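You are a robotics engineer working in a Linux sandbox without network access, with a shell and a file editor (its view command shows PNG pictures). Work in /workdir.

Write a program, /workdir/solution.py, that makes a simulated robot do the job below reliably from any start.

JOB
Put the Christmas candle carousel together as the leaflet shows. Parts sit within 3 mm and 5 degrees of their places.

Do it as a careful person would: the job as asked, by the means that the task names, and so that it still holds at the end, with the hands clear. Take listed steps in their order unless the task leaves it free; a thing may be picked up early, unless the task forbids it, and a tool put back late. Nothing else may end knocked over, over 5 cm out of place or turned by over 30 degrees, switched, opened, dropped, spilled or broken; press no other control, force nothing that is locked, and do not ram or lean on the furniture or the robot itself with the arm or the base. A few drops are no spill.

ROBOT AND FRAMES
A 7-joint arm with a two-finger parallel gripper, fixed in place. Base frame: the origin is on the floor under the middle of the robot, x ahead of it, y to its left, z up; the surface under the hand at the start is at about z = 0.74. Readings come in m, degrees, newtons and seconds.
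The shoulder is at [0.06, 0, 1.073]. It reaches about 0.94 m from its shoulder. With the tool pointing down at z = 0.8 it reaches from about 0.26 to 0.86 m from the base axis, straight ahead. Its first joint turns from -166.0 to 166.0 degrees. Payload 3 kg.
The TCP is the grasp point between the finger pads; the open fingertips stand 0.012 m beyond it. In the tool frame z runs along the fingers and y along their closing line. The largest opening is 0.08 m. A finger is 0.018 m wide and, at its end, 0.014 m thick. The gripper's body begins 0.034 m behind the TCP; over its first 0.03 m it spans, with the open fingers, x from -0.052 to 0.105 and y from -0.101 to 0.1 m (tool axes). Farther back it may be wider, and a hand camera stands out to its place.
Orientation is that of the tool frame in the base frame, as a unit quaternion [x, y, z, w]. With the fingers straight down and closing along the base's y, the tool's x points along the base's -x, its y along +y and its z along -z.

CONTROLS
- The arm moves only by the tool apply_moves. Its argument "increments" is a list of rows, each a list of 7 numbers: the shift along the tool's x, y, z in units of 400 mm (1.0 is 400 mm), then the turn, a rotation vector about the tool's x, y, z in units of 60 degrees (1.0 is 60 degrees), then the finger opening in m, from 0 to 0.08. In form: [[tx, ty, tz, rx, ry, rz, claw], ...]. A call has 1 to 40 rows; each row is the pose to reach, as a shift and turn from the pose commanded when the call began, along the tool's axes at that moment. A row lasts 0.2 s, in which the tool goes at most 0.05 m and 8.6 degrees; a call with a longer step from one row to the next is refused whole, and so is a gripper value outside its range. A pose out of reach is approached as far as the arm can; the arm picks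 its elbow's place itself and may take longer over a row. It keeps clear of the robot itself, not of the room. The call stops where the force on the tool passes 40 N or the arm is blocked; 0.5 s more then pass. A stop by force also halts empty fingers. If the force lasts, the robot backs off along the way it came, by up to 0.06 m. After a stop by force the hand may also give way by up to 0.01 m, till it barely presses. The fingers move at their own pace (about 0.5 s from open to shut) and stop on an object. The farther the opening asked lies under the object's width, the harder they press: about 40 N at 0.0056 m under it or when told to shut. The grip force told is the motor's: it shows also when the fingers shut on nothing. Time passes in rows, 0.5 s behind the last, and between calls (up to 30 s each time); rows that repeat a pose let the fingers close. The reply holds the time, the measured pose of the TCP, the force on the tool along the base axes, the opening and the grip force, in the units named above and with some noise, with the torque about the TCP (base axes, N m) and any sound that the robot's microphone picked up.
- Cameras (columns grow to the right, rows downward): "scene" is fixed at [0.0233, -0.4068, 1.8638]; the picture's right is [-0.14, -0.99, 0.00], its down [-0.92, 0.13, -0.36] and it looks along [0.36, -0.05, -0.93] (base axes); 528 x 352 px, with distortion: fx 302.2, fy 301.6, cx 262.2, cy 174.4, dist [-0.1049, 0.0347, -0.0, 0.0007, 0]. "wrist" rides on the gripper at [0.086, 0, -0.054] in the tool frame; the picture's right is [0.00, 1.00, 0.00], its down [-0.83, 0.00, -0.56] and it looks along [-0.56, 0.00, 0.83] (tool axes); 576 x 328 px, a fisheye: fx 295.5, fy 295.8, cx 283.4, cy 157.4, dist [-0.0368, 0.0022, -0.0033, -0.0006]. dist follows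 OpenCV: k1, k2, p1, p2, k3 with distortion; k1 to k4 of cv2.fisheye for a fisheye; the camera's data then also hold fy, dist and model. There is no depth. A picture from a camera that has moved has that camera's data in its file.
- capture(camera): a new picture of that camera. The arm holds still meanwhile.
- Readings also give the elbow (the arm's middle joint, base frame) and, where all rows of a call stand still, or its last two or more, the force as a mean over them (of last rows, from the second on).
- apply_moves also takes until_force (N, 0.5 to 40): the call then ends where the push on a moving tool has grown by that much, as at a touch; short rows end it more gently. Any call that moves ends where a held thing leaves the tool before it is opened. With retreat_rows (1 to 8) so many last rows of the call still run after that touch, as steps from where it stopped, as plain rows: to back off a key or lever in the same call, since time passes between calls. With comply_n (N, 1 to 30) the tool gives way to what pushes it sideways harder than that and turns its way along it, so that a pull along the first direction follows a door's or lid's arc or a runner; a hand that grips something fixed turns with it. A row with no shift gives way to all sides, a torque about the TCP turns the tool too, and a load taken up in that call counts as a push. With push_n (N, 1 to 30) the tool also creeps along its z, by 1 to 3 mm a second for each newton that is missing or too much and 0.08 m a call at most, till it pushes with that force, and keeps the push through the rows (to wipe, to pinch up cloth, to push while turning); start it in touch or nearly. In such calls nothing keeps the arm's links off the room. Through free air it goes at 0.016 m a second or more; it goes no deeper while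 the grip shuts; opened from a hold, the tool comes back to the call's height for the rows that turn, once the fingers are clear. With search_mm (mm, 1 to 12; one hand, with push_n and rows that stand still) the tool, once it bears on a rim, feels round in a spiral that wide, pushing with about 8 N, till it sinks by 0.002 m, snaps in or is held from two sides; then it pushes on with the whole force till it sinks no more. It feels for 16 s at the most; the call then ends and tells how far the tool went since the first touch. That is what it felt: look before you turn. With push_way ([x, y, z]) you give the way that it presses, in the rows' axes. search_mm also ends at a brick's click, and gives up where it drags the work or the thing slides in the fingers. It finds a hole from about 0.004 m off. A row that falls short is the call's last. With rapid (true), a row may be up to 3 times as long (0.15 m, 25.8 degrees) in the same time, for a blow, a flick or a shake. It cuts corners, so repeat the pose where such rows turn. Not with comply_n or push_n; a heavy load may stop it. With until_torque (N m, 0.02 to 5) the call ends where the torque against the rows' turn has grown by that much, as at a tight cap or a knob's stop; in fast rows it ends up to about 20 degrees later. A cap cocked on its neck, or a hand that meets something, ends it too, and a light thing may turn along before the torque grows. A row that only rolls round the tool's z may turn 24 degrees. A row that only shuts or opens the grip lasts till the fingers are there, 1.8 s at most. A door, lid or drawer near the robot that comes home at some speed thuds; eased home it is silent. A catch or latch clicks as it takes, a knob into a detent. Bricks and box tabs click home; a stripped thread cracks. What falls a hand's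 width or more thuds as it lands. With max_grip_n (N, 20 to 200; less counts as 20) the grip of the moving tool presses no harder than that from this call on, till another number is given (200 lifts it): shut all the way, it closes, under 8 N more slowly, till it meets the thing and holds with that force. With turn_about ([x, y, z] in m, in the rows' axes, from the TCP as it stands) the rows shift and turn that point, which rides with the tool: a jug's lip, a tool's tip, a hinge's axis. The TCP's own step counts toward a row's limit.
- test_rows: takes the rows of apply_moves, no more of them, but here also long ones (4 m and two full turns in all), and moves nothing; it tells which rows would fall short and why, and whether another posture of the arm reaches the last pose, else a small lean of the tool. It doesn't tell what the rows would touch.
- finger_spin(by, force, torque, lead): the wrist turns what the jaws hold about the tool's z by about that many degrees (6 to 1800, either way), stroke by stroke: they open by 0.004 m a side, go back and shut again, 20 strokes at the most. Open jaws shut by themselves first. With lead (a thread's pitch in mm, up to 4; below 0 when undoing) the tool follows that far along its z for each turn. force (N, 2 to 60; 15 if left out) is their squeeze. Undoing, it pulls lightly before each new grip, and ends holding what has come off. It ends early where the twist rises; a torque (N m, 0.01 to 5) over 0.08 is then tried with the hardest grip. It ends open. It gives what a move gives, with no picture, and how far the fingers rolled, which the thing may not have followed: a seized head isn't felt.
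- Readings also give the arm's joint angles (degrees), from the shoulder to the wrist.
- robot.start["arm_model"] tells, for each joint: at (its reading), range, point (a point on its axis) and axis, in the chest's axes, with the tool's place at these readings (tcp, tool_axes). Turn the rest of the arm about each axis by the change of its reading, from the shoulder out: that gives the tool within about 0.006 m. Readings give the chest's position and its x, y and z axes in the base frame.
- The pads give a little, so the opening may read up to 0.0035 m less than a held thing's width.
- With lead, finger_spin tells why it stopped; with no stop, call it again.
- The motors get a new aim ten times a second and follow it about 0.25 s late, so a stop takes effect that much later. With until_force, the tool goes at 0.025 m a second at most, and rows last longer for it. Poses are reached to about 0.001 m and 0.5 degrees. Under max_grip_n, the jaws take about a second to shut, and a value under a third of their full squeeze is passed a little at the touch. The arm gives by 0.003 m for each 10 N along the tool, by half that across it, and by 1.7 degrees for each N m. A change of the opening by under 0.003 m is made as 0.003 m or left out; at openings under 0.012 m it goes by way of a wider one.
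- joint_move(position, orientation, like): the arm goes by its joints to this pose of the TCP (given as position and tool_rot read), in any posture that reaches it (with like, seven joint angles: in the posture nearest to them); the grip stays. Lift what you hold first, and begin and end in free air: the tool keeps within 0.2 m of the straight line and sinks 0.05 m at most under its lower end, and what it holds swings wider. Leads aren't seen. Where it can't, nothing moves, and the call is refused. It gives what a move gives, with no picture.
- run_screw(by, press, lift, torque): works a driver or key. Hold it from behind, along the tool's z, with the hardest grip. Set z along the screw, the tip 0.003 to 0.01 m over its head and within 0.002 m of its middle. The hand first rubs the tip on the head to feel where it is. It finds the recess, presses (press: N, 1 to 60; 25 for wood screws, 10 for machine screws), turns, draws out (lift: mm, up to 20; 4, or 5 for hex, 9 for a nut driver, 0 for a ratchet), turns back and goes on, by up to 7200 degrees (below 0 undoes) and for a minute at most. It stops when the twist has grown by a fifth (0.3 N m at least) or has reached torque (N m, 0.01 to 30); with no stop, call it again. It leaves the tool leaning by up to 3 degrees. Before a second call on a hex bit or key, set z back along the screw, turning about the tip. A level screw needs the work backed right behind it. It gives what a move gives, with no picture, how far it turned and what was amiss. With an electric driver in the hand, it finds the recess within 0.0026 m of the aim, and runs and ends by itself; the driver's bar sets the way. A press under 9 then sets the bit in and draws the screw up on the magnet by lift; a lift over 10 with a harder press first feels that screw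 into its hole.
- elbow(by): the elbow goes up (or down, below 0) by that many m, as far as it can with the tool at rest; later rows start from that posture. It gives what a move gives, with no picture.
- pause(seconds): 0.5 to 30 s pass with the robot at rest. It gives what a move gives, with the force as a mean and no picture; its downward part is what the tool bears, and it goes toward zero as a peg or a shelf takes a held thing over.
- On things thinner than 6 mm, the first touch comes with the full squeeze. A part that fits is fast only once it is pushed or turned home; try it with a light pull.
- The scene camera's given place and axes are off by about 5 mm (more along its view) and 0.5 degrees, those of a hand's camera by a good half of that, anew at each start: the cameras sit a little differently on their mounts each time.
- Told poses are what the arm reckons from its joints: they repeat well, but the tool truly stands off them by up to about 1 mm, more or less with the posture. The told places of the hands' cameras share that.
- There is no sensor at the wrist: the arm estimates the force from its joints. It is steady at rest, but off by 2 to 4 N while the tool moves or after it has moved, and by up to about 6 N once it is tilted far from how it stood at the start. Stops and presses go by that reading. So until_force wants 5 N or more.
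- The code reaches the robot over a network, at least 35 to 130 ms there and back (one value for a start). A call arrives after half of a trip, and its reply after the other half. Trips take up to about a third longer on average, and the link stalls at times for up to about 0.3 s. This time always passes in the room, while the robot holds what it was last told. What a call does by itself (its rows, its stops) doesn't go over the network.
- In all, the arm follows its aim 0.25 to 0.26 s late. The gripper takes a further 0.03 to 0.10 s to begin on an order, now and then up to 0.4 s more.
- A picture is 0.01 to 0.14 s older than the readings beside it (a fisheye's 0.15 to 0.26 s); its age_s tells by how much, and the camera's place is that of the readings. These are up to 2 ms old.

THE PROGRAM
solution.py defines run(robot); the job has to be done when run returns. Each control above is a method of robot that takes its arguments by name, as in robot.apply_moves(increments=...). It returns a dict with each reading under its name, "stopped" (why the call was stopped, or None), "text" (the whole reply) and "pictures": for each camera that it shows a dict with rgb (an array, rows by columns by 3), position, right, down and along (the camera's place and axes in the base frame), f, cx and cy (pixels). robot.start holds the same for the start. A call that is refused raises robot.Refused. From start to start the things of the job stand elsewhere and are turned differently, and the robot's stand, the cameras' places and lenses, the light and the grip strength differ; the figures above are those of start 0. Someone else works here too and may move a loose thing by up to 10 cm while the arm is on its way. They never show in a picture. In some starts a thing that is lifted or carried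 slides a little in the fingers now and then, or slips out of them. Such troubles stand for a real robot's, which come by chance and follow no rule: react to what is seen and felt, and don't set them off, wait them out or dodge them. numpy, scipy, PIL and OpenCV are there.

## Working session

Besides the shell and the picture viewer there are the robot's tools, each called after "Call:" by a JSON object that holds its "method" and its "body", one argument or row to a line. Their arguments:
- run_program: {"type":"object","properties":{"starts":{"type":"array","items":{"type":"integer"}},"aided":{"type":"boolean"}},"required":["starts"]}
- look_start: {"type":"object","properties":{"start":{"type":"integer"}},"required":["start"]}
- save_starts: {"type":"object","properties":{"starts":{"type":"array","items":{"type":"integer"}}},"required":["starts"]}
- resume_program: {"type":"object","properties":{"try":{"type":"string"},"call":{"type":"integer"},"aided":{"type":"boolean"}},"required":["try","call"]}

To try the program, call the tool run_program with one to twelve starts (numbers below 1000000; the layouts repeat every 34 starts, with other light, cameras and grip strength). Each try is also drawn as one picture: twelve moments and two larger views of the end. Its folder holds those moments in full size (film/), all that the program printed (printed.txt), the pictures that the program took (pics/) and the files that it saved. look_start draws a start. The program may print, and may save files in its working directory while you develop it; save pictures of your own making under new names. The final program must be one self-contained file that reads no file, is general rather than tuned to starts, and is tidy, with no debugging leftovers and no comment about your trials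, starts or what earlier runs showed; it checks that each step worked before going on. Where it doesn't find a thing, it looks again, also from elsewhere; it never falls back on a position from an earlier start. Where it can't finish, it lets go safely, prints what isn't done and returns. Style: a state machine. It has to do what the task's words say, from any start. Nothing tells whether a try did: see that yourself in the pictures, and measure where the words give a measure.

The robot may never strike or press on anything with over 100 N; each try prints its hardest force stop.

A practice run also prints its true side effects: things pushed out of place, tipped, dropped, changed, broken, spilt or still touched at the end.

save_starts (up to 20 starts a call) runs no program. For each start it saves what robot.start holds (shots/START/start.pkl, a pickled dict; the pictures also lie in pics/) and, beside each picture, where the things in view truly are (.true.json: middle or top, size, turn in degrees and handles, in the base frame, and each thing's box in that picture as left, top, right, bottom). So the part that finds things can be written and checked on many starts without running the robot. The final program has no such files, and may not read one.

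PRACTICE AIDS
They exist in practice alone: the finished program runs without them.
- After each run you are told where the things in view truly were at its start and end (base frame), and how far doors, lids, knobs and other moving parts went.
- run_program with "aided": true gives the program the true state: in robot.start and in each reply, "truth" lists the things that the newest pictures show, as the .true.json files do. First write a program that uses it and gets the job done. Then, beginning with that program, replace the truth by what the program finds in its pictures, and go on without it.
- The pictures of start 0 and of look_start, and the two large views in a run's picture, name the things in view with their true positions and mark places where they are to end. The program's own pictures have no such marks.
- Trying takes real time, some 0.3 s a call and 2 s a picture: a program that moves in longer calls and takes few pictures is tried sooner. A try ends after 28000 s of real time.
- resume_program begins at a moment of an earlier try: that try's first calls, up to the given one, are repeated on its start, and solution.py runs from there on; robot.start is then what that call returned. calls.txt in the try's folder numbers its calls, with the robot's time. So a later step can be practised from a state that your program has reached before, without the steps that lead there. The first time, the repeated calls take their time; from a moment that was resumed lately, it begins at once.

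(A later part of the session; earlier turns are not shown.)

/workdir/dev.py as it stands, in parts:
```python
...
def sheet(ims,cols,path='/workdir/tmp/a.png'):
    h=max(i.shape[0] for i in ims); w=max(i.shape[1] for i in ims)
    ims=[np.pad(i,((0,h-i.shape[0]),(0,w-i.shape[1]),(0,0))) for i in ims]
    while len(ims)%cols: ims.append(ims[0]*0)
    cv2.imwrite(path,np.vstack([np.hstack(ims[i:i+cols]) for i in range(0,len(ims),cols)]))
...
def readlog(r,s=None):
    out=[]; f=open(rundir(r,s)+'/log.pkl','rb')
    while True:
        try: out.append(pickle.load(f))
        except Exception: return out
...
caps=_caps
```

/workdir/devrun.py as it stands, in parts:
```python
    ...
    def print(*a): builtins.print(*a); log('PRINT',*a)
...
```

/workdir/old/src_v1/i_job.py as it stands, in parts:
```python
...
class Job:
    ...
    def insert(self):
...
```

```bash
cd /workdir && cat nt.sh && ./nt.sh 33 160 | grep -E "PLAN|grasp|found|:" | cut -c1-170 | head -120
```

```text
#!/bin/bash
# nt.sh RUN START from to
awk -v a=${3:-0} -v b=${4:-99999} '$1>=a && $1<=b' runs/$(printf %03d $1)_start$2/notes.txt | sed -e 's/stopped in row \([0-9]*\): the force on the tool changed.*got/STOP\1/' -e 's/ \[\]$//' -e 's/ None//' | cut -c1-170
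0 PLAN singer [0.549 0.152 0.750] 16.77 TABLE [-8.75 0.00 46.99] lean -64.88 roll 0.00 [-4 27 13 125 34 46 -138] [-25 59 11 69 32 104 37]
10 grasp 0.00 [0.57 0.05 0.43] [-0.23 0.15 0.04] [0.19 -1.78 1.06]
10 PRINT pick: the fingers missed the singer
47 missing {'singer': 1}
47 PLAN singer [0.546 0.172 0.750] 28.23 TABLE [-5.17 0.00 15.90] lean 54.92 roll 0.00 [-6 27 18 127 50 45 41] [-27 38 16 108 40 54 47]
58 grasp 22.80 [-0.16 0.14 0.33] [0.04 0.01 -0.01] [0.63 -0.63 -1.08]
78 missing {'singer': 1}
78 found [(array([ 0.6549486 , -0.04728563,  0.75005851]), array([-179.,   83.,   90.]))]
78 PLAN singer [0.655 -0.047 0.750] 15.27 TABLE [-8.33 0.00 47.04] lean 44.94 roll 0.00 [-33 43 16 102 42 64 43] [-21 45 8 86 25 83 -145]
88 grasp 15.10 [-0.04 -0.01 0.26] [0.24 0.03 -0.14] [1.87 -1.16 -0.08]
108 missing {'singer': 1}
108 found [(array([ 0.65538648, -0.04627642,  0.7695    ]), array([-0.,  0., -5.]))]
108 PLAN singer [0.655 -0.046 0.769] 2.91 seat [0.00 0.00 46.00] lean 39.95 roll 0.00 [-24 37 11 103 33 63 -135] [15 60 7 55 19 97 -143]
118 grasp 16.90 [1.22 -0.15 -0.76] [-0.03 -0.06 -0.14] [1.08 -0.92 -1.66]
122 HEARD ['heard: thud']
122 PRINT carry: stopped in row 4: the held thing left the tool; the commanded pose is now the measured one
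123 PRINT recover: the singer has left the fingers
132 missing {'singer': 1}
132 PLAN singer [0.655 0.020 0.750] 28.66 TABLE [-3.49 0.00 3.60] lean -34.96 roll 0.00 [-28 40 17 107 45 56 44] [-23 53 9 79 25 86 35]
142 grasp 22.80 [-0.10 0.48 -0.11] [0.22 0.13 0.11] [1.79 -1.28 -0.24]
143 PRINT pick: stopped in row 4: the held thing left the tool; the commanded pose is now the measured one
144 PRINT recover: the singer has left the fingers
155 missing {'singer': 1}
167 PLAN candle [0.575 0.034 0.776] 8.67 TABLE [0.00 0.00 55.00] lean -0.00 roll 0.00 [4 16 0 134 0 30 -8] [6 14 0 138 0 28 -9]
178 grasp 13.90 [0.44 -0.06 0.40] [0.14 -0.22 -0.03] [0.40 0.33 0.57]
197 missing {'candle': 1}
197 found [(array([0.55542583, 0.0540953 , 0.776     ]), array([ -0.,  -0., -10.]))]
197 PLAN candle [0.729 0.043 0.782] 9.35 TABLE [0.00 0.00 55.00] lean 14.98 roll 0.00 [-5 34 8 106 15 33 -68] [-10 36 3 97 -4 62 -185]
207 grasp 13.70 [0.70 0.11 -0.08] [0.25 0.02 0.05] [2.58 1.20 0.34]
226 missing {'candle': 1}
226 found [(array([ 0.67344506, -0.08657396,  0.776     ]), array([-0.,  0., -9.]))]
226 PLAN candle [0.694 0.079 0.782] 9.13 TABLE [0.00 0.00 55.00] lean 14.98 roll 0.00 [-2 29 8 114 17 29 -69] [-1 21 0 123 -0 51 -180]
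236 grasp 13.70 [0.26 -0.18 0.55] [0.11 -0.11 -0.13] [1.92 -0.09 0.94]
255 missing {'candle': 1}
255 found [(array([ 0.57428697, -0.00647108,  0.776     ]), array([ -0.,  -0., -12.]))]
255 PLAN candle [0.574 -0.006 0.776] 8.65 TABLE [0.00 0.00 55.00] lean -0.00 roll 0.00 [-1 16 0 135 0 30 -4] [-1 16 0 135 0 30 -16]
265 grasp 13.50 [-0.15 0.57 0.00] [0.00 0.00 0.06] [0.98 0.46 -0.42]
284 missing {'candle': 1}
284 found [(array([ 0.57594348, -0.00582565,  0.776     ]), array([-0., -0., -6.]))]
284 PLAN candle [0.576 -0.006 0.776] 8.65 TABLE [0.00 0.00 55.00] lean -0.00 roll 0.00 [-1 16 0 134 0 30 6] [-1 16 0 135 0 30 -1]
294 grasp 13.90 [-0.23 0.16 -0.00] [-0.11 0.01 -0.27] [-0.08 0.91 0.57]
313 missing {'candle': 1}
313 found [(array([ 0.57631668, -0.00574392,  0.776     ]), array([-0.,  0., -3.]))]
313 PLAN candle [0.576 -0.006 0.776] 8.65 TABLE [0.00 0.00 55.00] lean -0.00 roll 0.00 [-1 16 0 134 0 30 2] [-1 16 0 135 0 30 -1]
323 grasp 13.80 [-0.06 -0.05 0.20] [0.11 -0.35 0.14] [1.02 0.58 0.58]
342 missing {'candle': 1}
342 found [(array([ 0.57546169, -0.00530054,  0.776     ]), array([ -0.,   0., -11.]))]
342 PLAN candle [0.575 -0.005 0.776] 8.65 TABLE [0.00 0.00 55.00] lean -0.00 roll 0.00 [-1 16 0 134 0 30 -5] [-1 16 0 135 0 30 -16]
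352 grasp 13.90 [0.36 -0.00 0.30] [0.00 0.00 0.04] [0.37 0.48 -0.61]
371 missing {'candle': 1}
371 found [(array([ 0.57496697, -0.00581229,  0.776     ]), array([-0., -0., -9.]))]
371 PLAN candle [0.575 -0.006 0.776] 8.65 TABLE [0.00 0.00 55.00] lean -0.00 roll 0.00 [-1 16 0 135 0 30 -7] [-1 16 0 135 0 30 -16]
381 grasp 13.50 [0.24 0.57 0.30] [-0.11 -0.12 0.04] [1.68 0.60 0.45]
400 missing {'candle': 1}
400 found [(array([ 0.57523157, -0.00569392,  0.776     ]), array([-0., -0., -4.]))]
400 PLAN candle [0.575 -0.006 0.776] 8.65 TABLE [0.00 0.00 55.00] lean -0.00 roll 0.00 [-1 16 0 135 0 30 4] [-1 16 0 135 0 30 -1]
410 grasp 13.90 [0.01 0.78 0.00] [0.11 -0.00 -0.16] [0.950 -0.640 1.080]
429 missing {'candle': 1}
429 found [(array([ 0.57637766, -0.00606021,  0.776     ]), array([-0., -0., -8.]))]
429 PLAN candle [0.576 -0.006 0.776] 8.65 TABLE [0.00 0.00 55.00] lean -0.00 roll 0.00 [-1 16 0 134 0 30 -8] [-1 16 0 135 0 30 -16]
439 grasp 13.90 [0.36 -0.00 0.30] [0.13 -0.22 -0.11] [1.36 -0.75 0.05]
458 missing {'candle': 1}
458 found [(array([ 0.57565531, -0.00549823,  0.776     ]), array([ -0.,  -0., -10.]))]
458 PLAN candle [0.576 -0.005 0.776] 8.65 TABLE [0.00 0.00 55.00] lean -0.00 roll 0.00 [-1 16 0 134 0 30 -5] [-1 16 0 135 0 30 -16]
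468 grasp 13.80 [0.03 -0.25 -0.00] [0.11 0.12 0.19] [0.68 0.61 0.32]
487 missing {'candle': 1}
487 found [(array([ 0.57534347, -0.00570875,  0.776     ]), array([ -0.,  -0., -10.]))]
487 PLAN candle [0.575 -0.006 0.776] 8.65 TABLE [0.00 0.00 55.00] lean -0.00 roll 0.00 [-1 16 0 135 0 30 -6] [-1 16 0 135 0 30 -16]
497 grasp 13.70 [-0.06 -0.11 0.30] [-0.01 0.11 0.17] [1.80 0.17 0.53]
516 missing {'candle': 1}
516 found [(array([ 0.57495396, -0.00668664,  0.776     ]), array([-0., -0., -9.]))]
516 PLAN candle [0.575 -0.007 0.776] 8.65 TABLE [0.00 0.00 55.00] lean -0.00 roll 0.00 [-1 16 0 135 0 30 -7] [-1 16 0 135 0 30 -16]
526 grasp 13.90 [0.45 0.17 -0.10] [-0.23 -0.01 0.07] [1.50 -0.36 -0.28]
545 missing {'candle': 1}
545 found [(array([ 0.5750058 , -0.00614323,  0.776     ]), array([-0.,  0., -2.]))]
545 PLAN candle [0.575 -0.006 0.776] 8.65 TABLE [0.00 0.00 55.00] lean -0.00 roll 0.00 [-1 16 0 135 0 30 1] [-1 16 0 135 0 30 -1]
555 grasp 13.50 [0.43 0.32 0.60] [-0.23 0.00 -0.03] [1.56 -0.08 0.35]
574 missing {'candle': 1}
574 found [(array([ 0.57562007, -0.00571923,  0.776     ]), array([-0.,  0., -4.]))]
574 PLAN candle [0.576 -0.006 0.776] 8.65 TABLE [0.00 0.00 55.00] lean -0.00 roll 0.00 [-1 16 0 134 0 30 4] [-1 16 0 135 0 30 -1]
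584 grasp 13.70 [0.13 -0.03 0.20] [0.00 0.00 0.10] [1.80 -0.58 0.30]
603 missing {'candle': 1}
603 found [(array([ 0.57528075, -0.00615807,  0.776     ]), array([-0., -0., -5.]))]
603 PLAN candle [0.575 -0.006 0.776] 8.65 TABLE [0.00 0.00 55.00] lean -0.00 roll 0.00 [-1 16 0 135 0 30 4] [-1 16 0 135 0 30 -1]
613 grasp 13.80 [0.26 0.30 0.30] [-0.23 -0.11 0.26] [1.45 0.70 0.70]
632 missing {'candle': 1}
632 found [(array([ 0.57622858, -0.00581551,  0.776     ]), array([ -0.,  -0., -11.]))]
632 PLAN candle [0.576 -0.006 0.776] 8.65 TABLE [0.00 0.00 55.00] lean -0.00 roll 0.00 [-1 16 0 134 0 30 -5] [-1 16 0 135 0 30 -16]
642 grasp 13.50 [0.59 0.48 0.30] [-0.11 -0.12 -0.15] [1.31 -0.04 0.65]
661 missing {'candle': 1}
661 found [(array([ 0.57493494, -0.00505079,  0.776     ]), array([ 0., -0., -6.]))]
661 PLAN candle [0.575 -0.005 0.776] 8.65 TABLE [0.00 0.00 55.00] lean -0.00 roll 0.00 [-1 16 0 135 0 30 5] [-1 16 0 135 0 30 -1]
671 grasp 13.90 [0.42 0.20 0.10] [0.11 -0.01 0.04] [1.26 -0.13 0.90]
690 missing {'candle': 1}
690 found [(array([ 0.57513338, -0.00508577,  0.776     ]), array([-0., -0., -6.]))]
690 PLAN candle [0.575 -0.005 0.776] 8.65 TABLE [0.00 0.00 55.00] lean -0.00 roll 0.00 [-1 16 0 135 0 30 5] [-1 16 0 135 0 30 -1]
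700 grasp 13.70 [0.22 0.49 0.40] [0.11 -0.01 -0.06] [2.35 0.53 -0.15]
719 missing {'candle': 1}
719 found [(array([ 0.57531099, -0.00570111,  0.776     ]), array([ -0.,  -0., -11.]))]
719 PLAN candle [0.575 -0.006 0.776] 8.65 TABLE [0.00 0.00 55.00] lean -0.00 roll 0.00 [-1 16 0 135 0 30 -5] [-1 16 0 135 0 30 -16]
729 grasp 13.70 [-0.04 0.41 0.00] [0.11 0.23 0.01] [1.16 1.20 0.21]
748 missing {'candle': 1}
748 found [(array([ 0.57603663, -0.00538268,  0.776     ]), array([-0., -0., -7.]))]
748 PLAN candle [0.576 -0.005 0.776] 8.65 TABLE [0.00 0.00 55.00] lean -0.00 roll 0.00 [-1 16 0 134 0 30 6] [-1 16 0 135 0 30 -1]
758 grasp 13.90 [0.12 0.31 -0.30] [0.22 -0.13 0.00] [1.47 0.12 -0.19]
777 missing {'candle': 1}
777 found [(array([ 0.57564763, -0.00484759,  0.776     ]), array([ -0.,  -0., -14.]))]
777 PLAN candle [0.576 -0.005 0.776] 8.65 TABLE [0.00 0.00 55.00] lean -0.00 roll 0.00 [-1 16 0 134 0 30 -1] [-1 16 0 135 0 30 -16]
787 grasp 13.90 [0.35 0.27 -0.10] [-0.00 0.23 0.20] [2.21 -0.31 0.31]
806 missing {'candle': 1}
806 found [(array([ 0.57563671, -0.0053667 ,  0.776     ]), array([-0., -0., -6.]))]
806 PLAN candle [0.576 -0.005 0.776] 8.65 TABLE [0.00 0.00 55.00] lean -0.00 roll 0.00 [-1 16 0 134 0 30 6] [-1 16 0 135 0 30 -1]
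816 grasp 13.90 [-0.22 0.38 0.10] [0.24 0.10 0.18] [2.00 0.75 0.65]
835 missing {'candle': 1}
835 found [(array([ 0.5757067 , -0.00544318,  0.776     ]), array([ -0.,  -0., -11.]))]
835 PLAN candle [0.576 -0.005 0.776] 8.65 TABLE [0.00 0.00 55.00] lean -0.00 roll 0.00 [-1 16 0 134 0 30 -5] [-1 16 0 135 0 30 -16]
845 grasp 13.70 [0.05 0.47 0.20] [-0.11 -0.00 0.20] [2.35 0.98 0.58]
864 missing {'candle': 1}
864 found [(array([ 0.57531249, -0.00484926,  0.776     ]), array([  0.,  -0., -14.]))]
864 PLAN candle [0.575 -0.005 0.776] 8.65 TABLE [0.00 0.00 55.00] lean -0.00 roll 0.00 [-1 16 0 135 0 30 -2] [-1 16 0 135 0 30 -16]
```

View /workdir/runs/033_start160/film.png

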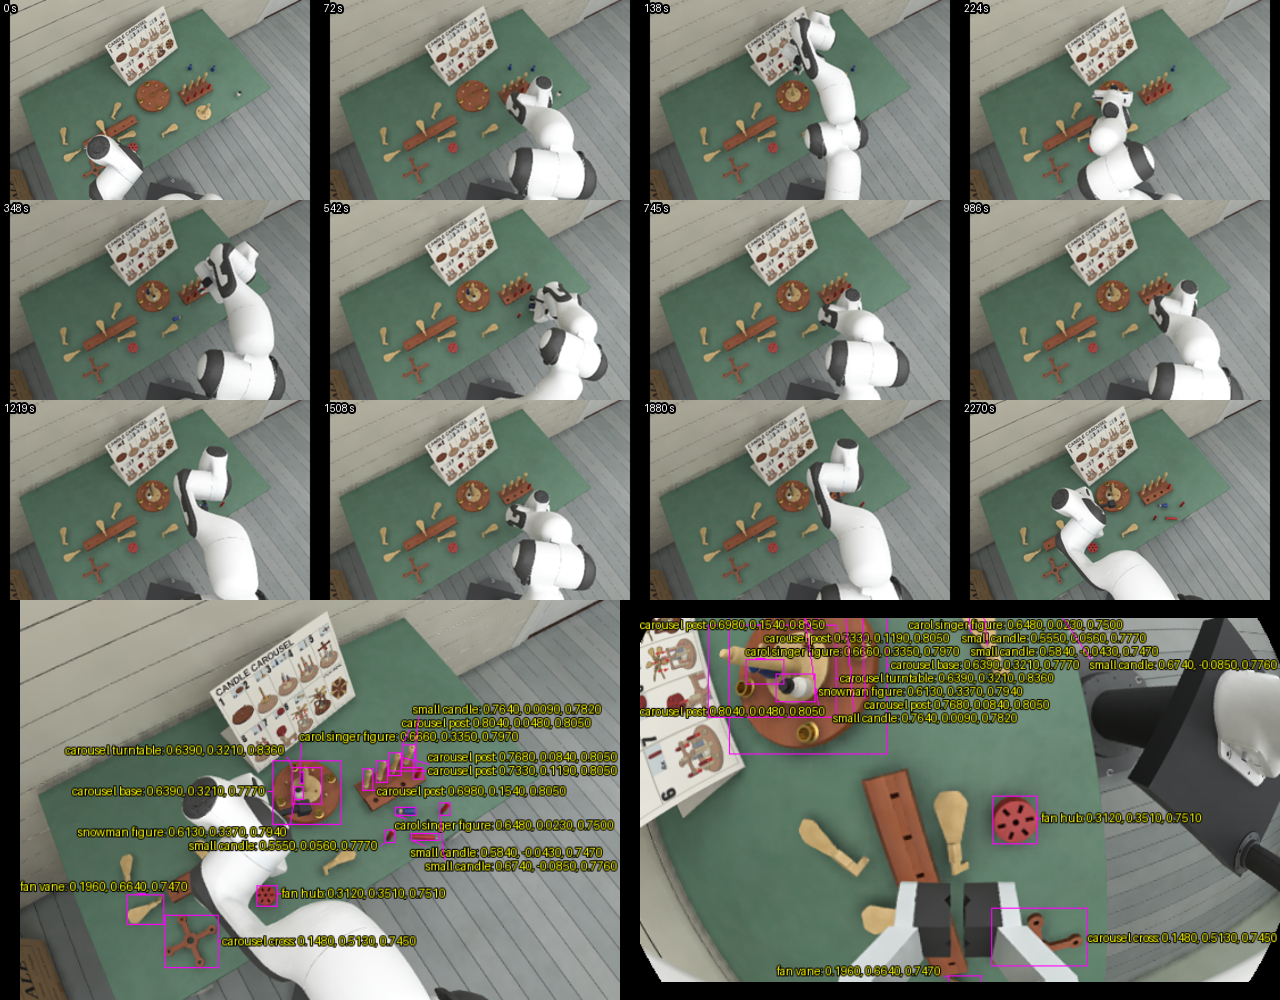

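```bash
cd /workdir && cat src/c_parts.py && cat src/g_arm.py
```

```text
# ---------------------------------------------------------------- the kit and the hand

def ring(radius, count, first=0.0, height=0.0):
    """Frames spread round a circle, each with its x axis pointing outward; sizes in mm."""
    return [pose((radius * toward(a) + height * Z) * MM, turn(Z, a)) for a in first + np.arange(count) * 360 / count]


def base_shape():
    shape = Shape().lathe(BROWN, [(95.4, 0), (101.7, 3.9), (101.7, 12.2), (100.7, 14), (97.8, 18)])
    shape.lathe(BRASS, [(11.9, 18), (11.9, 22)]).lathe(STEEL, [(3, 22), (3, 74.2)])
    for a in range(0, 360, 90):
        shape.lathe(WOOD, [(3.9, 18), (3.9, 32.6), (3.2, 33.6)], 62 * toward(a))
        shape.lathe(BRASS, [(13.8, 18), (13.8, 20.2), (10.45, 20.2), (10.45, 32.8)], 83 * toward(a + 45))
        shape.lathe(HOLE, [(7.4, 32.8), (7.4, 32.85)], 83 * toward(a + 45))
    return shape.done()


def turntable_shape():
    shape = Shape().lathe(WOOD, [(44.6, 0), (44.6, 6), (8, 6), (8, 133.7), (3.85, 133.7), (3.85, 148), (3, 149)])
    for a in range(0, 360, 120):
        shape.lathe(BROWN, [(2.8, 6), (2.8, 15.4)], 30 * toward(a))
    return shape.done()


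def snowman_shape():
    shape = Shape().lathe(WHITE, [(12, 0), (12, 18), (5.9, 26), (8.7, 35), (5.2, 42)])
    return shape.lathe(BLACK, [(9, 42), (9, 44), (5.8, 44), (5.8, 53)]).done()


def singer_shape():
    shape = Shape().lathe(BLUE, [(12, 0), (12, 12), (7, 34), (3.3, 36)]).lathe(OTHER, [(3.3, 36), (6.6, 42), (6.4, 46)])
    return shape.lathe(BLUE, [(8, 46), (8, 48), (1, 59)]).done()


def post_shape():
    return Shape().lathe(WOOD, [(9.8, 0), (9.8, 19), (6.6, 23), (8.8, 31), (7, 42), (7, 86), (8.6, 94), (5.5, 100),
                                (8.9, 101.2), (8.9, 105.2), (3.9, 105.2), (3.9, 118), (3.1, 119)]).done()


def candle_shape():
    return Shape().lathe(RED, [(5.7, 0), (6.9, 1.5), (6.9, 65.6), (2.7, 72)]).done()


def cross_shape():
    shape = Shape().lathe(BROWN, [(20, 0), (20, 9.9)]).lathe(HOLE, [(9.3, 9.9), (9.3, 9.95)])
    shape.box(BROWN, (-62, 62), (-6.5, 6.5), (0, 9.9)).box(BROWN, (-6.5, 6.5), (-62, 62), (0, 9.9))
    for a in range(0, 360, 90):
        shape.lathe(BROWN, [(12, 0), (12, 9.9)], 62 * toward(a)).lathe(HOLE, [(4.45, 9.9), (4.45, 9.95)], 62 * toward(a))
    return shape.done()


def hub_shape():
    shape = Shape().lathe(RED, [(26, 0), (26.9, 1), (26.9, 22), (26, 23)]).lathe(HOLE, [(4.1, 23), (4.1, 23.05)])
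    for frame in ring(17.5, 6):
        shape.box(HOLE, (-5.1, 5.1), (-2.6, 2.6), (23, 23.05), frame)
    return shape.done()


BLADE = pose((0, 0, 6.6 * MM), turn(X, 25))


def vane_shape():
    shape = Shape().box(WOOD, (-4.8, 4.8), (-2.35, 2.35), (-16.1, 13.4)).box(WOOD, (4.8, 11.8), (-2.35, 2.35), (0, 13.4))
    block = [(-5, 0.2), (5, 0.2), (5.8, 1), (5.8, 12.6), (5, 13.4), (-5, 13.4), (-5.8, 12.6), (-5.8, 1)]
    shape.prism(WOOD, block, 11.8, 35.1, pose(axes=np.array([Y, Z, X]).T))
    shape.box(TOP, (-4.6, 11.8), (-2.35, 2.35), (13.4, 13.45)).box(TOP, (11.8, 34.9), (-5, 5), (13.4, 13.45))
    half = [(35.1, 8.2), (82.3, 21.1), (87.1, 20.4), (97.9, 13.1), (99.8, 9)]
    return shape.prism(WOOD, [(x, -y) for x, y in half] + half[::-1], -1.15, 1.15, BLADE).done()


def vane_rack_shape():
    shape = Shape(2.5).box(BROWN, (-19.7, 29.8), (-159.7, 159.7), (0, 22.8)).box(BROWN, (-19, 39.9), (-159.7, 159.7), (0, 7.5))
    for y in np.arange(-135, 136, 54):
        shape.box(HOLE, (-5.4, 5.4), (y - 2.9, y + 2.9), (22.8, 22.85))
    return shape.done()


def post_rack_shape():
    return Shape(2.5).box(BROWN, (-99.5, 99.5), (-77, 22), (0, 6)).box(BROWN, (-99.5, 99.5), (-77, -33), (0, 18)).done()


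def leaflet_shape():
    return Shape(6).prism(WHITE, [(0, 0), (300, 0), (150, 260)], -211, 211, pose(axes=turn(X, 90))).done()


def fingers_shape(opening, margin):
    """What the wrist camera sees of the hand."""
    shape = Shape(20).box(HAND, (-22, 19 + margin), (-105, 105), (-80, -34 + margin))
    inner, outer = opening / MM / 2 - margin, opening / MM / 2 + margin
    pad = [(inner, 10 + margin), (inner, -10 - margin), (outer + 15, -10 - margin), (outer + 14, 10 + margin)]
    stem = [(inner + 7, 0), (inner + 7, -10), (inner + 17, -34), (outer + 29, -34), (outer + 26, -24), (outer + 15, 0)]
    for side, outline in itertools.product((1, -1), (pad, stem)):
        shape.prism(HAND, outline, -9.5 - margin, 9.5 + margin, pose(axes=np.array([side * Y, Z, side * X]).T))
    return shape.done()


SHAPES = {"leaflet": leaflet_shape(), "base": base_shape(), "vane rack": vane_rack_shape(), "post rack": post_rack_shape(),
          "turntable": turntable_shape(), "hub": hub_shape(), "cross": cross_shape(), "post": post_shape(),
          "candle": candle_shape(), "singer": singer_shape(), "snowman": snowman_shape(), "vane": vane_shape()}


# ---------------------------------------------------------------- the arm

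LIGHT_SQUEEZE, FULL_SQUEEZE = 20, 150


class Trouble(Exception):
    """A step did not work out."""


def hand_axes(azimuth, lean=0.0):
    """Fingers down, camera looking toward the azimuth; a positive lean swings the fingers that way."""
    return turn(Z, azimuth) @ turn(Y, -lean) @ np.diag([-1.0, 1.0, -1.0])


class Kinematics:
    """Forward and inverse kinematics for many postures at once; angles in degrees."""

    def __init__(self, start):
        model, chest = start["arm_model"], np.array(start["chest position"])
        self.zero = np.array(model["at"], float)
        self.low, self.high = np.array(model["range"], float).T
        self.points, self.axes = np.array(model["point"]) + chest, unit(model["axis"])
        self.tool = pose(start["position"], Rotation.from_quat(start["tool_rot"]).as_matrix())
        self.shoulder = self.points[0]

    def forward(self, joints):
        """Tool poses, and a point and the direction of each joint's axis."""
        angles = np.radians(np.atleast_2d(joints) - self.zero)
        frames = np.tile(np.eye(4), (len(angles), 1, 1))
        step, points, axes = frames.copy(), [], []
        for point, axis, a in zip(self.points, self.axes, angles.T[:, :, None, None]):
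            points.append(frames[:, :3, :3] @ point + frames[:, :3, 3])
            axes.append(frames[:, :3, :3] @ axis)
            skew = np.cross(np.eye(3), axis)
            step[:, :3, :3] = np.eye(3) + np.sin(a) * skew + (1 - np.cos(a)) * (skew @ skew)
            step[:, :3, 3] = point - step[:, :3, :3] @ point
            frames = frames @ step
        return frames @ self.tool, np.stack(points, 1), np.stack(axes, 1)

    def strain(self, joints):
        """Per joint: how awkward a posture is."""
        near_limit = np.maximum(0, 1 - np.minimum(joints - self.low, self.high - joints) / (20, 20, 20, 14, 20, 25, 25))
        result = 3 * near_limit ** 2 + (joints / (1e3, 1e3, 50, 1e3, 75, 1e3, 1e3)) ** 2
        result[..., 0] += np.maximum(0, (np.abs(joints[..., 0]) - 105) / 18) ** 2
        result[..., 3] += 3 * np.maximum(0, np.maximum((52 - joints[..., 3]) / 25, (joints[..., 3] - 158) / 14)) ** 2
        result[..., 5] += 0.5 * np.exp(-(joints[..., 5] / 15) ** 2)
        return result

    def solve(self, goals, joints, rounds=36):
        """Postures near the given ones that reach the goals, and their strain (infinite where none does)."""
        goals, joints = np.array(goals), np.array(joints, float)
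        low, high, free = self.low + (3, 3, 3, 25, 3, 4, 10), self.high - (4, 4, 4, 4, 4, 4, 10), np.ones(joints.shape)
        for count in range(rounds):
            tools, points, axes = self.forward(joints)
            twists = Rotation.from_matrix(goals[:, :3, :3] @ tools[:, :3, :3].transpose(0, 2, 1)).as_rotvec()
            error = np.hstack([goals[:, :3, 3] - tools[:, :3, 3], 0.3 * twists])
            slopes = np.concatenate([np.cross(axes, tools[:, None, :3, 3] - points), 0.3 * axes], 2) * free[:, :, None]
            ease = 2 * (self.strain(joints - 0.5) - self.strain(joints + 0.5)) * (count < rounds - 6)
            ease /= np.maximum(1, np.abs(ease).max(1, keepdims=True) / 0.15)
            wanted = error - np.einsum("njk,nj->nk", slopes, ease)
            square = slopes.transpose(0, 2, 1) @ slopes + 2e-4 * np.eye(6)
            step = ease + (slopes @ np.linalg.solve(square, wanted[:, :, None]))[:, :, 0]
            step *= np.minimum(1, 0.4 / (np.abs(step).max(1, keepdims=True) + 1e-9))
            moved = joints + np.degrees(step)
            joints = np.clip(moved, low, high)
            free = (moved > low) & (moved < high)
        return joints, np.where(np.linalg.norm(error, axis=1) < 0.5 * MM, self.strain(joints).sum(1), np.inf)

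    def postures(self, goals):
        """The easiest posture for each goal, and its strain."""
        goals = np.array(goals)
        bearing, seeds = heading((goals[:, :3, 3] - self.shoulder).T), []
        roll = wrap(bearing - heading(goals[:, :3, 1].T) + 135) - 45
        for side, pitch in ((0, 25), (-1, 25), (1, 25), (-1, -25), (1, -25)):
            seed = np.tile([60.0 * side, pitch, -65 * side, 130, 1.4 * pitch * side, 50, 0], (len(goals), 1))
            seed[:, 0] += bearing
            seed[:, 6] = np.clip(roll, self.low[6] + 15, self.high[6] - 15)
            seeds.append(seed)
        joints, strain = self.solve(np.tile(goals, (len(seeds), 1, 1)), np.vstack(seeds))
        best = strain.reshape(len(seeds), -1).argmin(0) * len(goals) + np.arange(len(goals))
        return joints[best], strain[best]


class Arm:
    """Moves the tool to poses in the base frame and keeps the newest readings."""

    def __init__(self, robot):
        self.robot = robot
        self.kinematics = Kinematics(robot.start)
        self.claw = 0.08
        self._read(robot.start)
        self.aim = self.tool

    def _read(self, reply):
        self.tool = pose(reply["position"], Rotation.from_quat(reply["tool_rot"]).as_matrix())
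        self.joints = np.array(reply["joint angles"], float)
        self.force = np.array(reply.get("mean force", reply["contact_force"]), float) #dev
        self.opening = reply["width"]
        self.text = reply["text"] #dev
        self.short = "out of reach" in reply["text"]
        self.stopped = reply["stopped"]
        log("HEARD", [line for line in self.text.split("\n") if "sound" in line.lower() or "heard" in line.lower()]) if "sound" in self.text.lower() or "heard" in self.text.lower() else 0
        if self.stopped or self.short:
            self.aim = self.tool

    def _rows(self, goals, **options):
        steps = [inverse(self.aim) @ goal for goal in goals]
        rows = [[*map(float, step[:3, 3] / 0.4), *map(float, np.degrees(spin_of(step)) / 60), float(self.claw)]
                for step in steps]
        reply = self.robot.apply_moves(increments=rows, **options)
        path, self.aim = [self.aim, *goals], goals[-1]
        self._read(reply)
        if "on the row's line" in reply["text"]:
            self.aim = min(map(self._nearest, path, goals), key=lambda frame: apart(frame, self.tool))

    def _nearest(self, start, end):
        way = (end - start)[:3, 3]
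        return between(start, end, np.clip((self.tool - start)[:3, 3] @ way / (way @ way + 1e-12), 0, 1))

    def glide(self, *goals, step=0.042, degrees=7.5, rest=0, **options):
        """Goes through the goals in straight lines; tells whether it got to the last."""
        path = [self.aim]
        for goal in goals:
            start = path[-1]
            distance, bend = apart(start, goal)
            count = max(1, int(np.ceil(max(distance / step, bend / degrees))))
            path += [between(start, goal, (k + 1) / count) for k in range(count)]
        path = path[1:] + path[-1:] * rest
        for first in range(0, len(path), 40):
            self._rows(path[first:first + 40], **options)
            if self.stopped or self.short:
                return False
        return True

    def move(self, *goals, **options):
        """Like glide, through what should be free air."""
        if goals and not self.glide(*goals, **options):
            raise Trouble(self.stopped or "the pose is out of reach")

    def jump(self, goal, joints):
        """Goes by the joints; a long or sagging way in stages."""
        heights = self.kinematics.forward(np.linspace(self.joints, joints, 9))[0][:, 2, 3]
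        length = np.abs((joints - self.joints) / (50, 60, 60, 80, 120, 90, 200)).max()
        sag = heights[[0, -1]].min() - heights.min()
        stages = np.linspace(self.joints, joints, 2 + int(length + np.sqrt(sag / 0.012)))[1:]
        for tool, like in zip([*self.kinematics.forward(stages)[0][:-1], goal], stages):
            reply = self.robot.joint_move(position=tool[:3, 3].tolist(), like=like.tolist(),
                                          orientation=Rotation.from_matrix(tool[:3, :3]).as_quat().tolist())
            self.aim = tool
            self._read(reply)
            if self.stopped:
                raise Trouble(self.stopped)

    def swing(self, stops):
        """Goes from one pose and posture to the next; gives up where the arm has picked another posture."""
        for (_, foreseen), stop in itertools.pairwise(stops):
            if np.abs(self.joints - foreseen).max() > 12:
                return False
            self.jump(*stop)
        return True

    def rest(self):
        self._read(self.robot.pause(seconds=0.5))

    def fingers(self, opening, rest=1, squeeze=FULL_SQUEEZE):
        """Under a limit on the squeeze, even a high one, the jaws shut slowly and do not strike."""
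        self.claw = min(0.08, opening)
        self.glide(self.aim, rest=rest, max_grip_n=squeeze)
```

```bash
cd /workdir && cat tmp/y2.py tmp/x1.py tmp/lytest.py; cat dev.py | head -80; ./nt.sh 33 160 864 | grep -E "PLAN|PRINT|found" | cut -c1-120 | tail -8
```

```text
"""share of fallen poses that have a grip"""
import sys; sys.path.insert(0,'/workdir')
from dev import *
def stage(r,s,name,left):
    for f in sorted(glob.glob(rundir(r,s)+'/states/*choose.pkl')):
        j=jobat(r,s,int(os.path.basename(f)[:4]),'choose'); o=j.bench.open_seats()
        if o and name in o[0].names and len(o)==left: return j
rng=np.random.default_rng(1)
N=int(sys.argv[1])
for name in sys.argv[2:]:
    j=stage(25,starts_of(25)[1],name,2); b=j.bench; base=b.named('base')[0]
    for where in ('on','by')[name=='vane':]:
        res=[]
        while len(res)<N:
            rests=[r for r in RESTS[name]+FALLS.get(name,[]) if any(r[:2]) and r[2]==0]
            rest=rests[rng.integers(len(rests))]
            fr=pose(axes=turn(Z,rng.uniform(0,360)))@resting(SHAPES[name],rest[0],rest[1],18 if where=='on' else 0)
            rad=np.sqrt(rng.uniform(0.04**2,0.095**2)) if where=='on' else rng.uniform(0.105,0.15 if name!='vane' else 0.2)
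            spot=base.position+rad*toward(rng.uniform(0,360))
            p=Body(name,SHAPES[name],shifted(fr,(spot-place(fr,SHAPES[name].centre))*(1,1,0)))
            pts=place(p.pose,np.vstack([p.shape.outline(e)[0] for e in (X,Y)]))
            if min(o.shape.distance(local(o.pose,pts))[0].min() for o in b.bodies if np.linalg.norm(o.centre-p.centre)<o.shape.radius+0.07 or o is base)<-0.0012: continue
            b.bodies.append(p); res.append(j.planner.detour(p).cost); bad=np.isinf(res[-1]) and len(sys.argv)==3 and print("  ",rest,(local(base.pose,p.position)/MM).round(),"r",round(np.hypot(*local(base.pose,p.position)[:2])/MM),'bearing',round(wrap(heading(p.position-base.position)-heading(base.position))),'yaw',round(wrap(heading(p.pose[:3,0 if name=="vane" else 2])-heading(p.position-base.position)))); b.bodies.remove(p)
        res=np.array(res); print(name,where,'finite',np.isfinite(res).mean(),'median',np.median(res).round(1),flush=True)
import sys; sys.path.insert(0,'/workdir')
from dev import *
for a in sys.argv[2:]:
    s,c=map(int,a.split(':')); j=jobat(int(sys.argv[1]),s,c,'choose'); j.__dict__.pop('troubles',None); t=time.time()
    try:
        st=j.choose(); print(a,st.__name__,round(time.time()-t,1),'s')
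        if st==j.approach:
            up,stops,down=j.planner.route((j.arm.aim,j.arm.joints),(stand_off(settled(j.plan.part)@j.plan.grip.before),j.plan.pick_joints),np.zeros((0,3)),TABLE+0.12); print(len(up),len(stops),len(down))
    except Trouble as e: print(a,e)

def _lytest():
    S=dict(q=None)
    def choose(self):
        P,b=self.planner,self.bench
        if S['q'] is None:
            n=('singer','snowman')[int(b.named('base')[0].position[1]<0)]
            S['q']=[(n,k) for k in (0*10+1,0*10+7,10+2,10+4,20+4,20+3,20+7,20+2,0*10+2,0*10+6,3)]+[('candle',k) for k in (4,12,7,2)]+[('post',k) for k in (12,4,7)]
        P.mishaps.clear()
        while S['q']:
            name,k=S['q'][0]; parts=b.loose(name); part=min(parts,key=lambda p:p.pose[2,2]); G=P.table_goals(part)
            if part.pose[2,2]>0.9:
                part=min(parts,key=lambda p:P.pick_costs(p).min()); goals=[Goal(None,shifted(g.pose,0.009*Z),0) for g in P.table_goals(part) if g.cost>=6]
                plan=P.best([part],goals,GRIPS[name])
                if np.isinf(plan.cost): S['q'].pop(0)
            else:
                S['q'].pop(0); n=30 if name in('singer','snowman') else 20
                plan=P.best([part],G if k in(2,6,3) else [g for g in G if g.cost>6],[ALL_GRIPS[name][-n:][k]])
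                log('TEST',name,k,plan.cost)
            if np.isfinite(plan.cost): return self.adopt(plan)
        return self.finish
    Job.choose=choose
_lytest()
"""dev helpers: load the source modules into one namespace"""
import glob,os,json,sys,pickle,re,time
_here=os.path.dirname(os.path.abspath(__file__))
for _f in sorted(glob.glob(_here+'/src/[a-y]_*.py')): exec(compile(open(_f).read(),_f,'exec'))
np.set_printoptions(precision=4,suppress=True,linewidth=170)
def loadpic(path):
    p=json.load(open(path[:-4]+'.json')); p['rgb']=cv2.imread(path)[:,:,::-1].copy(); return p
def shot(s): return pickle.load(open(f'{_here}/shots/{s}/start.pkl','rb'))
def draw(view,bodies,scale=3,crop=None,others=(),reach=3,size=None):
    pts=[];
    for b in bodies:
        o=[x for x in list(bodies)+list(others) if x is not b]
        e=match_edges(view,b,o,reach); pts.append((view.project(place(b.pose,e.points)),e.found))
    allp=np.vstack([p for p,_ in pts]+[np.zeros((0,2))])
    if crop=='auto' and len(allp):
        lo=allp.min(0)-8; hi=allp.max(0)+8; c=(lo+hi)/2; r=(hi-lo).max()/2; lo=c-r; scale=size/(2*r); wh=(size,size)
    elif crop=='auto': lo=np.zeros(2); scale=size/view.size[0]; wh=(size,size)
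    elif crop is None: lo=np.zeros(2); wh=tuple((view.size*scale).astype(int))
    else: lo=np.array(crop[:2],float); wh=(int((crop[2]-crop[0])*scale),int((crop[3]-crop[1])*scale))
    im=cv2.warpAffine(np.ascontiguousarray(view.rgb[:,:,::-1]).astype('u1'),np.array([[scale,0,-lo[0]*scale],[0,scale,-lo[1]*scale]]),wh,flags=cv2.INTER_CUBIC)
    for p,f in pts:
        for q,w in zip((p-lo)*scale,f):
            cv2.circle(im,tuple((q*16).astype(int)),16 if scale>1.6 else 4,(255,255,0) if w>0.3 else (255,0,255),-1,cv2.LINE_AA,4)
    return im
def sheet(ims,cols,path='/workdir/tmp/a.png'):
    h=max(i.shape[0] for i in ims); w=max(i.shape[1] for i in ims)
    ims=[np.pad(i,((0,h-i.shape[0]),(0,w-i.shape[1]),(0,0))) for i in ims]
    while len(ims)%cols: ims.append(ims[0]*0)
    cv2.imwrite(path,np.vstack([np.hstack(ims[i:i+cols]) for i in range(0,len(ims),cols)]))
def rundir(r,s=None): return sorted(glob.glob(f'{_here}/runs/{int(r):03d}_start{"*" if s is None else s}'))[0]
def starts_of(r): return sorted(int(d.split('start')[-1]) for d in glob.glob(f'{_here}/runs/{int(r):03d}_start*'))
def readlog(r,s=None):
    out=[]; f=open(rundir(r,s)+'/log.pkl','rb')
    while True:
        try: out.append(pickle.load(f))
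        except Exception: return out
NOMINAL = pose((0.0862,0,-0.0546), turn(Y,-34.22) @ turn(Z,90))
def runviews(r,s=None,mount=NOMINAL):
    d=rundir(r,s); files=sorted(glob.glob(d+'/pics/*_wrist.png'),key=lambda f:int(os.path.basename(f).split('_')[0])); out=[]; last=None
    for it in readlog(r,s):
        rep=it[2]
        if isinstance(rep,dict) and 'position' in rep: last=rep
        if isinstance(rep,dict) and rep.get('pictures',{}).get('wrist') is not None:
            p=dict(rep['pictures']['wrist']); p['rgb']=cv2.imread(files[len(out)])[:,:,::-1]
            T=pose(last['position'],Rotation.from_quat(last['tool_rot']).as_matrix())
            v=View(p,T@mount,T,last['width']); v.call=it[3] if len(it)>3 else 0; out.append(v)
    return out
exec(open(_here+'/devtail.py').read())
def jobat(r,s,call,name=''):
    """the job as it was at the last state that began at or before that call"""
    f=[x for x in sorted(glob.glob(rundir(r,s)+f'/states/*{name}.pkl'),key=lambda x:(os.path.basename(x)[:4],os.path.getmtime(x))) if int(os.path.basename(x)[:4])<=call][-1]
    class R: start=pickle.load(open(rundir(r,s)+'/states/start.pk','rb'))
    j=Job(R); unpack(j,pickle.load(open(f,'rb'))); j.file=f; return j
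@functools.cache
def _caps(r,s):
    files=sorted(glob.glob(rundir(r,s)+'/pics/*_wrist.png'),key=lambda f:int(os.path.basename(f).split('_')[0])); out={}
    for it in readlog(r,s):
        rep=it[2]
        if isinstance(rep,dict) and 'position' in rep: last=rep
        if isinstance(rep,dict) and rep.get('pictures',{}).get('wrist') is not None and len(out)<len(files): out[it[3]]=(files[len(out)],rep['pictures']['wrist'],last)
    return out
def viewat(r,s,call,j):
    f,p,last=_caps(r,s)[call]; T=toolof(last)
    v=View(dict(p,rgb=cv2.imread(f)[:,:,::-1]),T@j.mount,T,last['width'],1.5,j.bench.table); v.call=call
    if j.held is not None: v.hand.append(Body(j.plan.part.name,j.plan.part.shape,T@j.held))
    return v
def toolof(r): return pose(r['position'],Rotation.from_quat(r['tool_rot']).as_matrix())
caps=_caps
1079 PRINT recover: the candle has left the fingers
1115 PRINT Not done: 1 x singer or snowman on the turntable
1115 PRINT Not done: 4 x post on the base
1115 PRINT Not done: 1 x cross on the base
1115 PRINT Not done: 4 x candle on the base
1115 PRINT Not done: 1 x hub on the turntable
1115 PRINT Not done: 6 x vane on the hub
1115 PRINT seated 3 real 1769 cpu 391
```

```bash
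cd /workdir && cat > tmp/z1.py <<'E'
import sys; sys.path.insert(0,'/workdir')
from dev import *
c=caps(33,160); print([k for k in c if k<150])
for it in readlog(33,160):
    if it[3] in (8,9,10,11,57,58,59,60,88,89,90,118,119,120,121,122,141,142,143,144) and isinstance(it[2],dict):
        r=it[2]; print(it[3],it[0],{k:v for k,v in it[1].items() if k not in('increments','like','orientation','position')},r.get('width'),r.get('grasp_force'),r.get('contact_force'),r.get('position'))
E
python3 tmp/z1.py; ls runs/033_start160/pics | head -5;  ls runs/033_start160/pics | wc -l
```

```text
[0, 5, 9, 18, 21, 25, 28, 31, 34, 37, 40, 43, 47, 53, 57, 61, 66, 75, 78, 83, 87, 91, 96, 105, 108, 113, 117, 121, 129, 132, 137, 141]
8 pause {'seconds': 0.5} 0.0267 0.1 [-0.7, -0.4, 0.0] [0.5567, 0.1373, 0.7567]
9 capture {'camera': 'wrist'} None None None None
10 apply_moves {'max_grip_n': 20} 0.0 10.8 [0.0, 0.1, -1.6] [0.557, 0.1369, 0.7574]
11 pause {'seconds': 0.5} 0.0 11.0 [0.0, 0.1, -2.2] [0.5572, 0.1368, 0.7574]
57 capture {'camera': 'wrist'} None None None None
58 apply_moves {'max_grip_n': 20} 0.0228 18.7 [0.6, -0.5, -1.1] [0.5413, 0.1854, 0.7571]
59 apply_moves {'max_grip_n': 150} 0.0226 31.4 [1.1, -0.6, -2.4] [0.541, 0.1853, 0.807]
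60 pause {'seconds': 0.5} 0.0226 31.1 [1.1, -0.5, -2.3] [0.5408, 0.1854, 0.8067]
88 apply_moves {'max_grip_n': 20} 0.0151 20.0 [1.8, -1.3, -0.1] [0.6548, -0.0647, 0.7565]
89 apply_moves {'max_grip_n': 150} 0.0151 19.7 [1.8, -0.5, -1.4] [0.6544, -0.0646, 0.8064]
90 pause {'seconds': 0.5} 0.0151 19.8 [1.6, -0.7, -1.0] [0.6545, -0.0647, 0.8062]
118 apply_moves {'max_grip_n': 20} 0.0169 18.8 [1.0, -0.9, -1.5] [0.6551, -0.0444, 0.7862]
119 apply_moves {'max_grip_n': 150} 0.0166 32.2 [1.8, -0.5, -2.4] [0.655, -0.0449, 0.8364]
120 pause {'seconds': 0.5} 0.0166 32.2 [1.8, -0.4, -2.4] [0.655, -0.045, 0.8362]
121 capture {'camera': 'wrist'} None None None None
122 apply_moves {} 0.0 24.8 [1.0, -1.3, -1.5] [0.6549, -0.0448, 0.9788]
141 capture {'camera': 'wrist'} None None None None
142 apply_moves {'max_grip_n': 20} 0.0228 19.9 [1.8, -1.3, -0.2] [0.6539, -0.0045, 0.7565]
143 apply_moves {'max_grip_n': 150} 0.0 24.8 [1.6, -0.5, -2.1] [0.654, -0.0053, 0.7885]
144 pause {'seconds': 0.5} 0.0 25.1 [1.9, -0.2, -2.2] [0.654, -0.0053, 0.7885]
1004_wrist.json
1004_wrist.png
1008_wrist.json
1008_wrist.png
1012_wrist.json
468
```

```bash
cd /workdir && cat > tmp/z2.py <<'E'
import sys; sys.path.insert(0,'/workdir')
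from dev import *
c=caps(33,160); ims=[]
for k in (9,57,61,87,91,117,121,137,141):
    im=cv2.imread(c[k][0])[140:328,170:400]; im=cv2.resize(im,None,fx=2,fy=2,interpolation=cv2.INTER_CUBIC); cv2.putText(im,str(k),(5,20),0,0.7,(0,255,255),2); ims.append(im)
sheet(ims,3)
E
python3 tmp/z2.py
```

```text
(no output)
```

View /workdir/tmp/a.png

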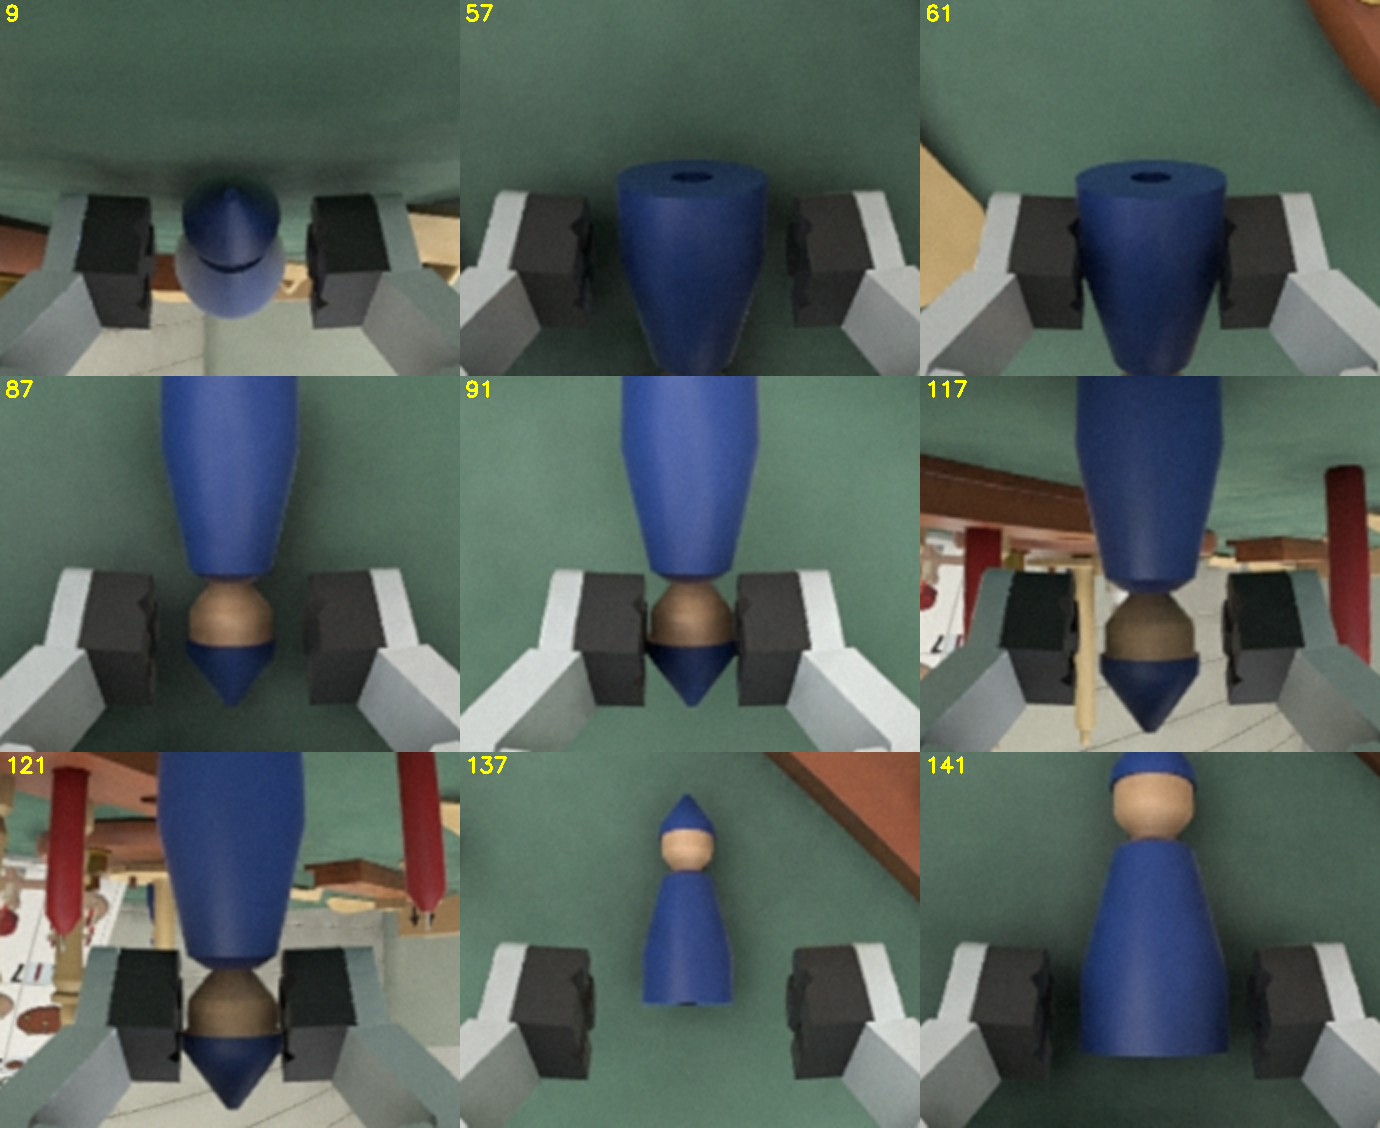

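```bash
cd /workdir && cat tmp/q6.py; python3 tmp/q6.py 20 21 22 23 24 25 26 27 28 29 30 31 32 33 2>&1 | grep -E "singer|snowman" | cut -c1-130
```

```text
import glob,re,sys
for r in sys.argv[1:]:
  for d in sorted(glob.glob(f'runs/{int(r):03d}_start*')):
    cur=None
    try: L=open(d+'/notes.txt').read().split('\n')
    except: continue
    for l in L:
        w=l.split()
        if len(w)<2: continue
        if w[1]=='PLAN':
            m=re.search(r'(?:TABLE|seat) \[(.*?)\] lean (\S+) roll (\S+)',l); g=list(map(float,m[1].split())) if m else [0,0,0]
            cur=f'{d[5:]}:{w[0]} {w[2]} {g} lean {float(m[2]):.0f} roll {float(m[3]):.0f}' if w[2] in('singer','snowman','post','candle') and g[0]<-4 else None
        if cur and w[1]=='grasp': cur+=' grasp '+w[2]
        if cur and 'grasp' in cur and w[1] in('PRINT','found'): print(cur,' '.join(w[1:7])[:34] if w[1]=='PRINT' else 'ok'); cur=None
029_start2:28 snowman [-7.5, 0.0, 41.0] lean -65 roll 0 grasp 18.50 ok
029_start2:58 snowman [-9.0, 0.0, 48.0] lean -65 roll 54 grasp 0.00 PRINT pick: the fingers missed the
029_start2:84 snowman [-9.0, 0.0, 48.0] lean 45 roll 54 grasp 15.70 ok
029_start9:28 snowman [-9.0, 0.0, 48.0] lean 35 roll 0 grasp 15.00 ok
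029_start9:60 snowman [-7.5, 0.0, 41.0] lean -65 roll 54 grasp 16.10 ok
031_start160:219 singer [-9.0, 0.0, 46.0] lean -65 roll 0 grasp 0.00 PRINT pick: the fingers missed the
031_start160:267 singer [-9.0, 0.0, 46.0] lean 55 roll 0 grasp 15.60 PRINT pick: stopped in row 3:
031_start160:319 singer [-9.0, 0.0, 46.0] lean -65 roll 0 grasp 0.10 PRINT pick: the fingers missed the
031_start160:366 singer [-9.0, 0.0, 46.0] lean 45 roll 0 grasp 15.60 PRINT pick: stopped in row 4:
031_start160:391 singer [-9.0, 0.0, 46.0] lean -65 roll 0 grasp 0.00 PRINT pick: the fingers missed the
032_start9:59 snowman [-4.39, 0.0, 18.48] lean 45 roll 0 grasp 23.10 ok
032_start9:89 snowman [-4.83, 0.0, 18.42] lean -65 roll 0 grasp 23.10 ok
032_start9:148 snowman [-5.47, 0.0, 40.35] lean 87 roll 0 grasp 17.80 ok
032_start9:177 snowman [-4.66, 0.0, 18.44] lean 70 roll 0 grasp 22.70 ok
033_start160:0 singer [-8.75, 0.0, 46.99] lean -65 roll 0 grasp 0.00 PRINT pick: the fingers missed the
033_start160:47 singer [-5.17, 0.0, 15.9] lean 55 roll 0 grasp 22.80 ok
033_start160:78 singer [-8.33, 0.0, 47.04] lean 45 roll 0 grasp 15.10 ok
```

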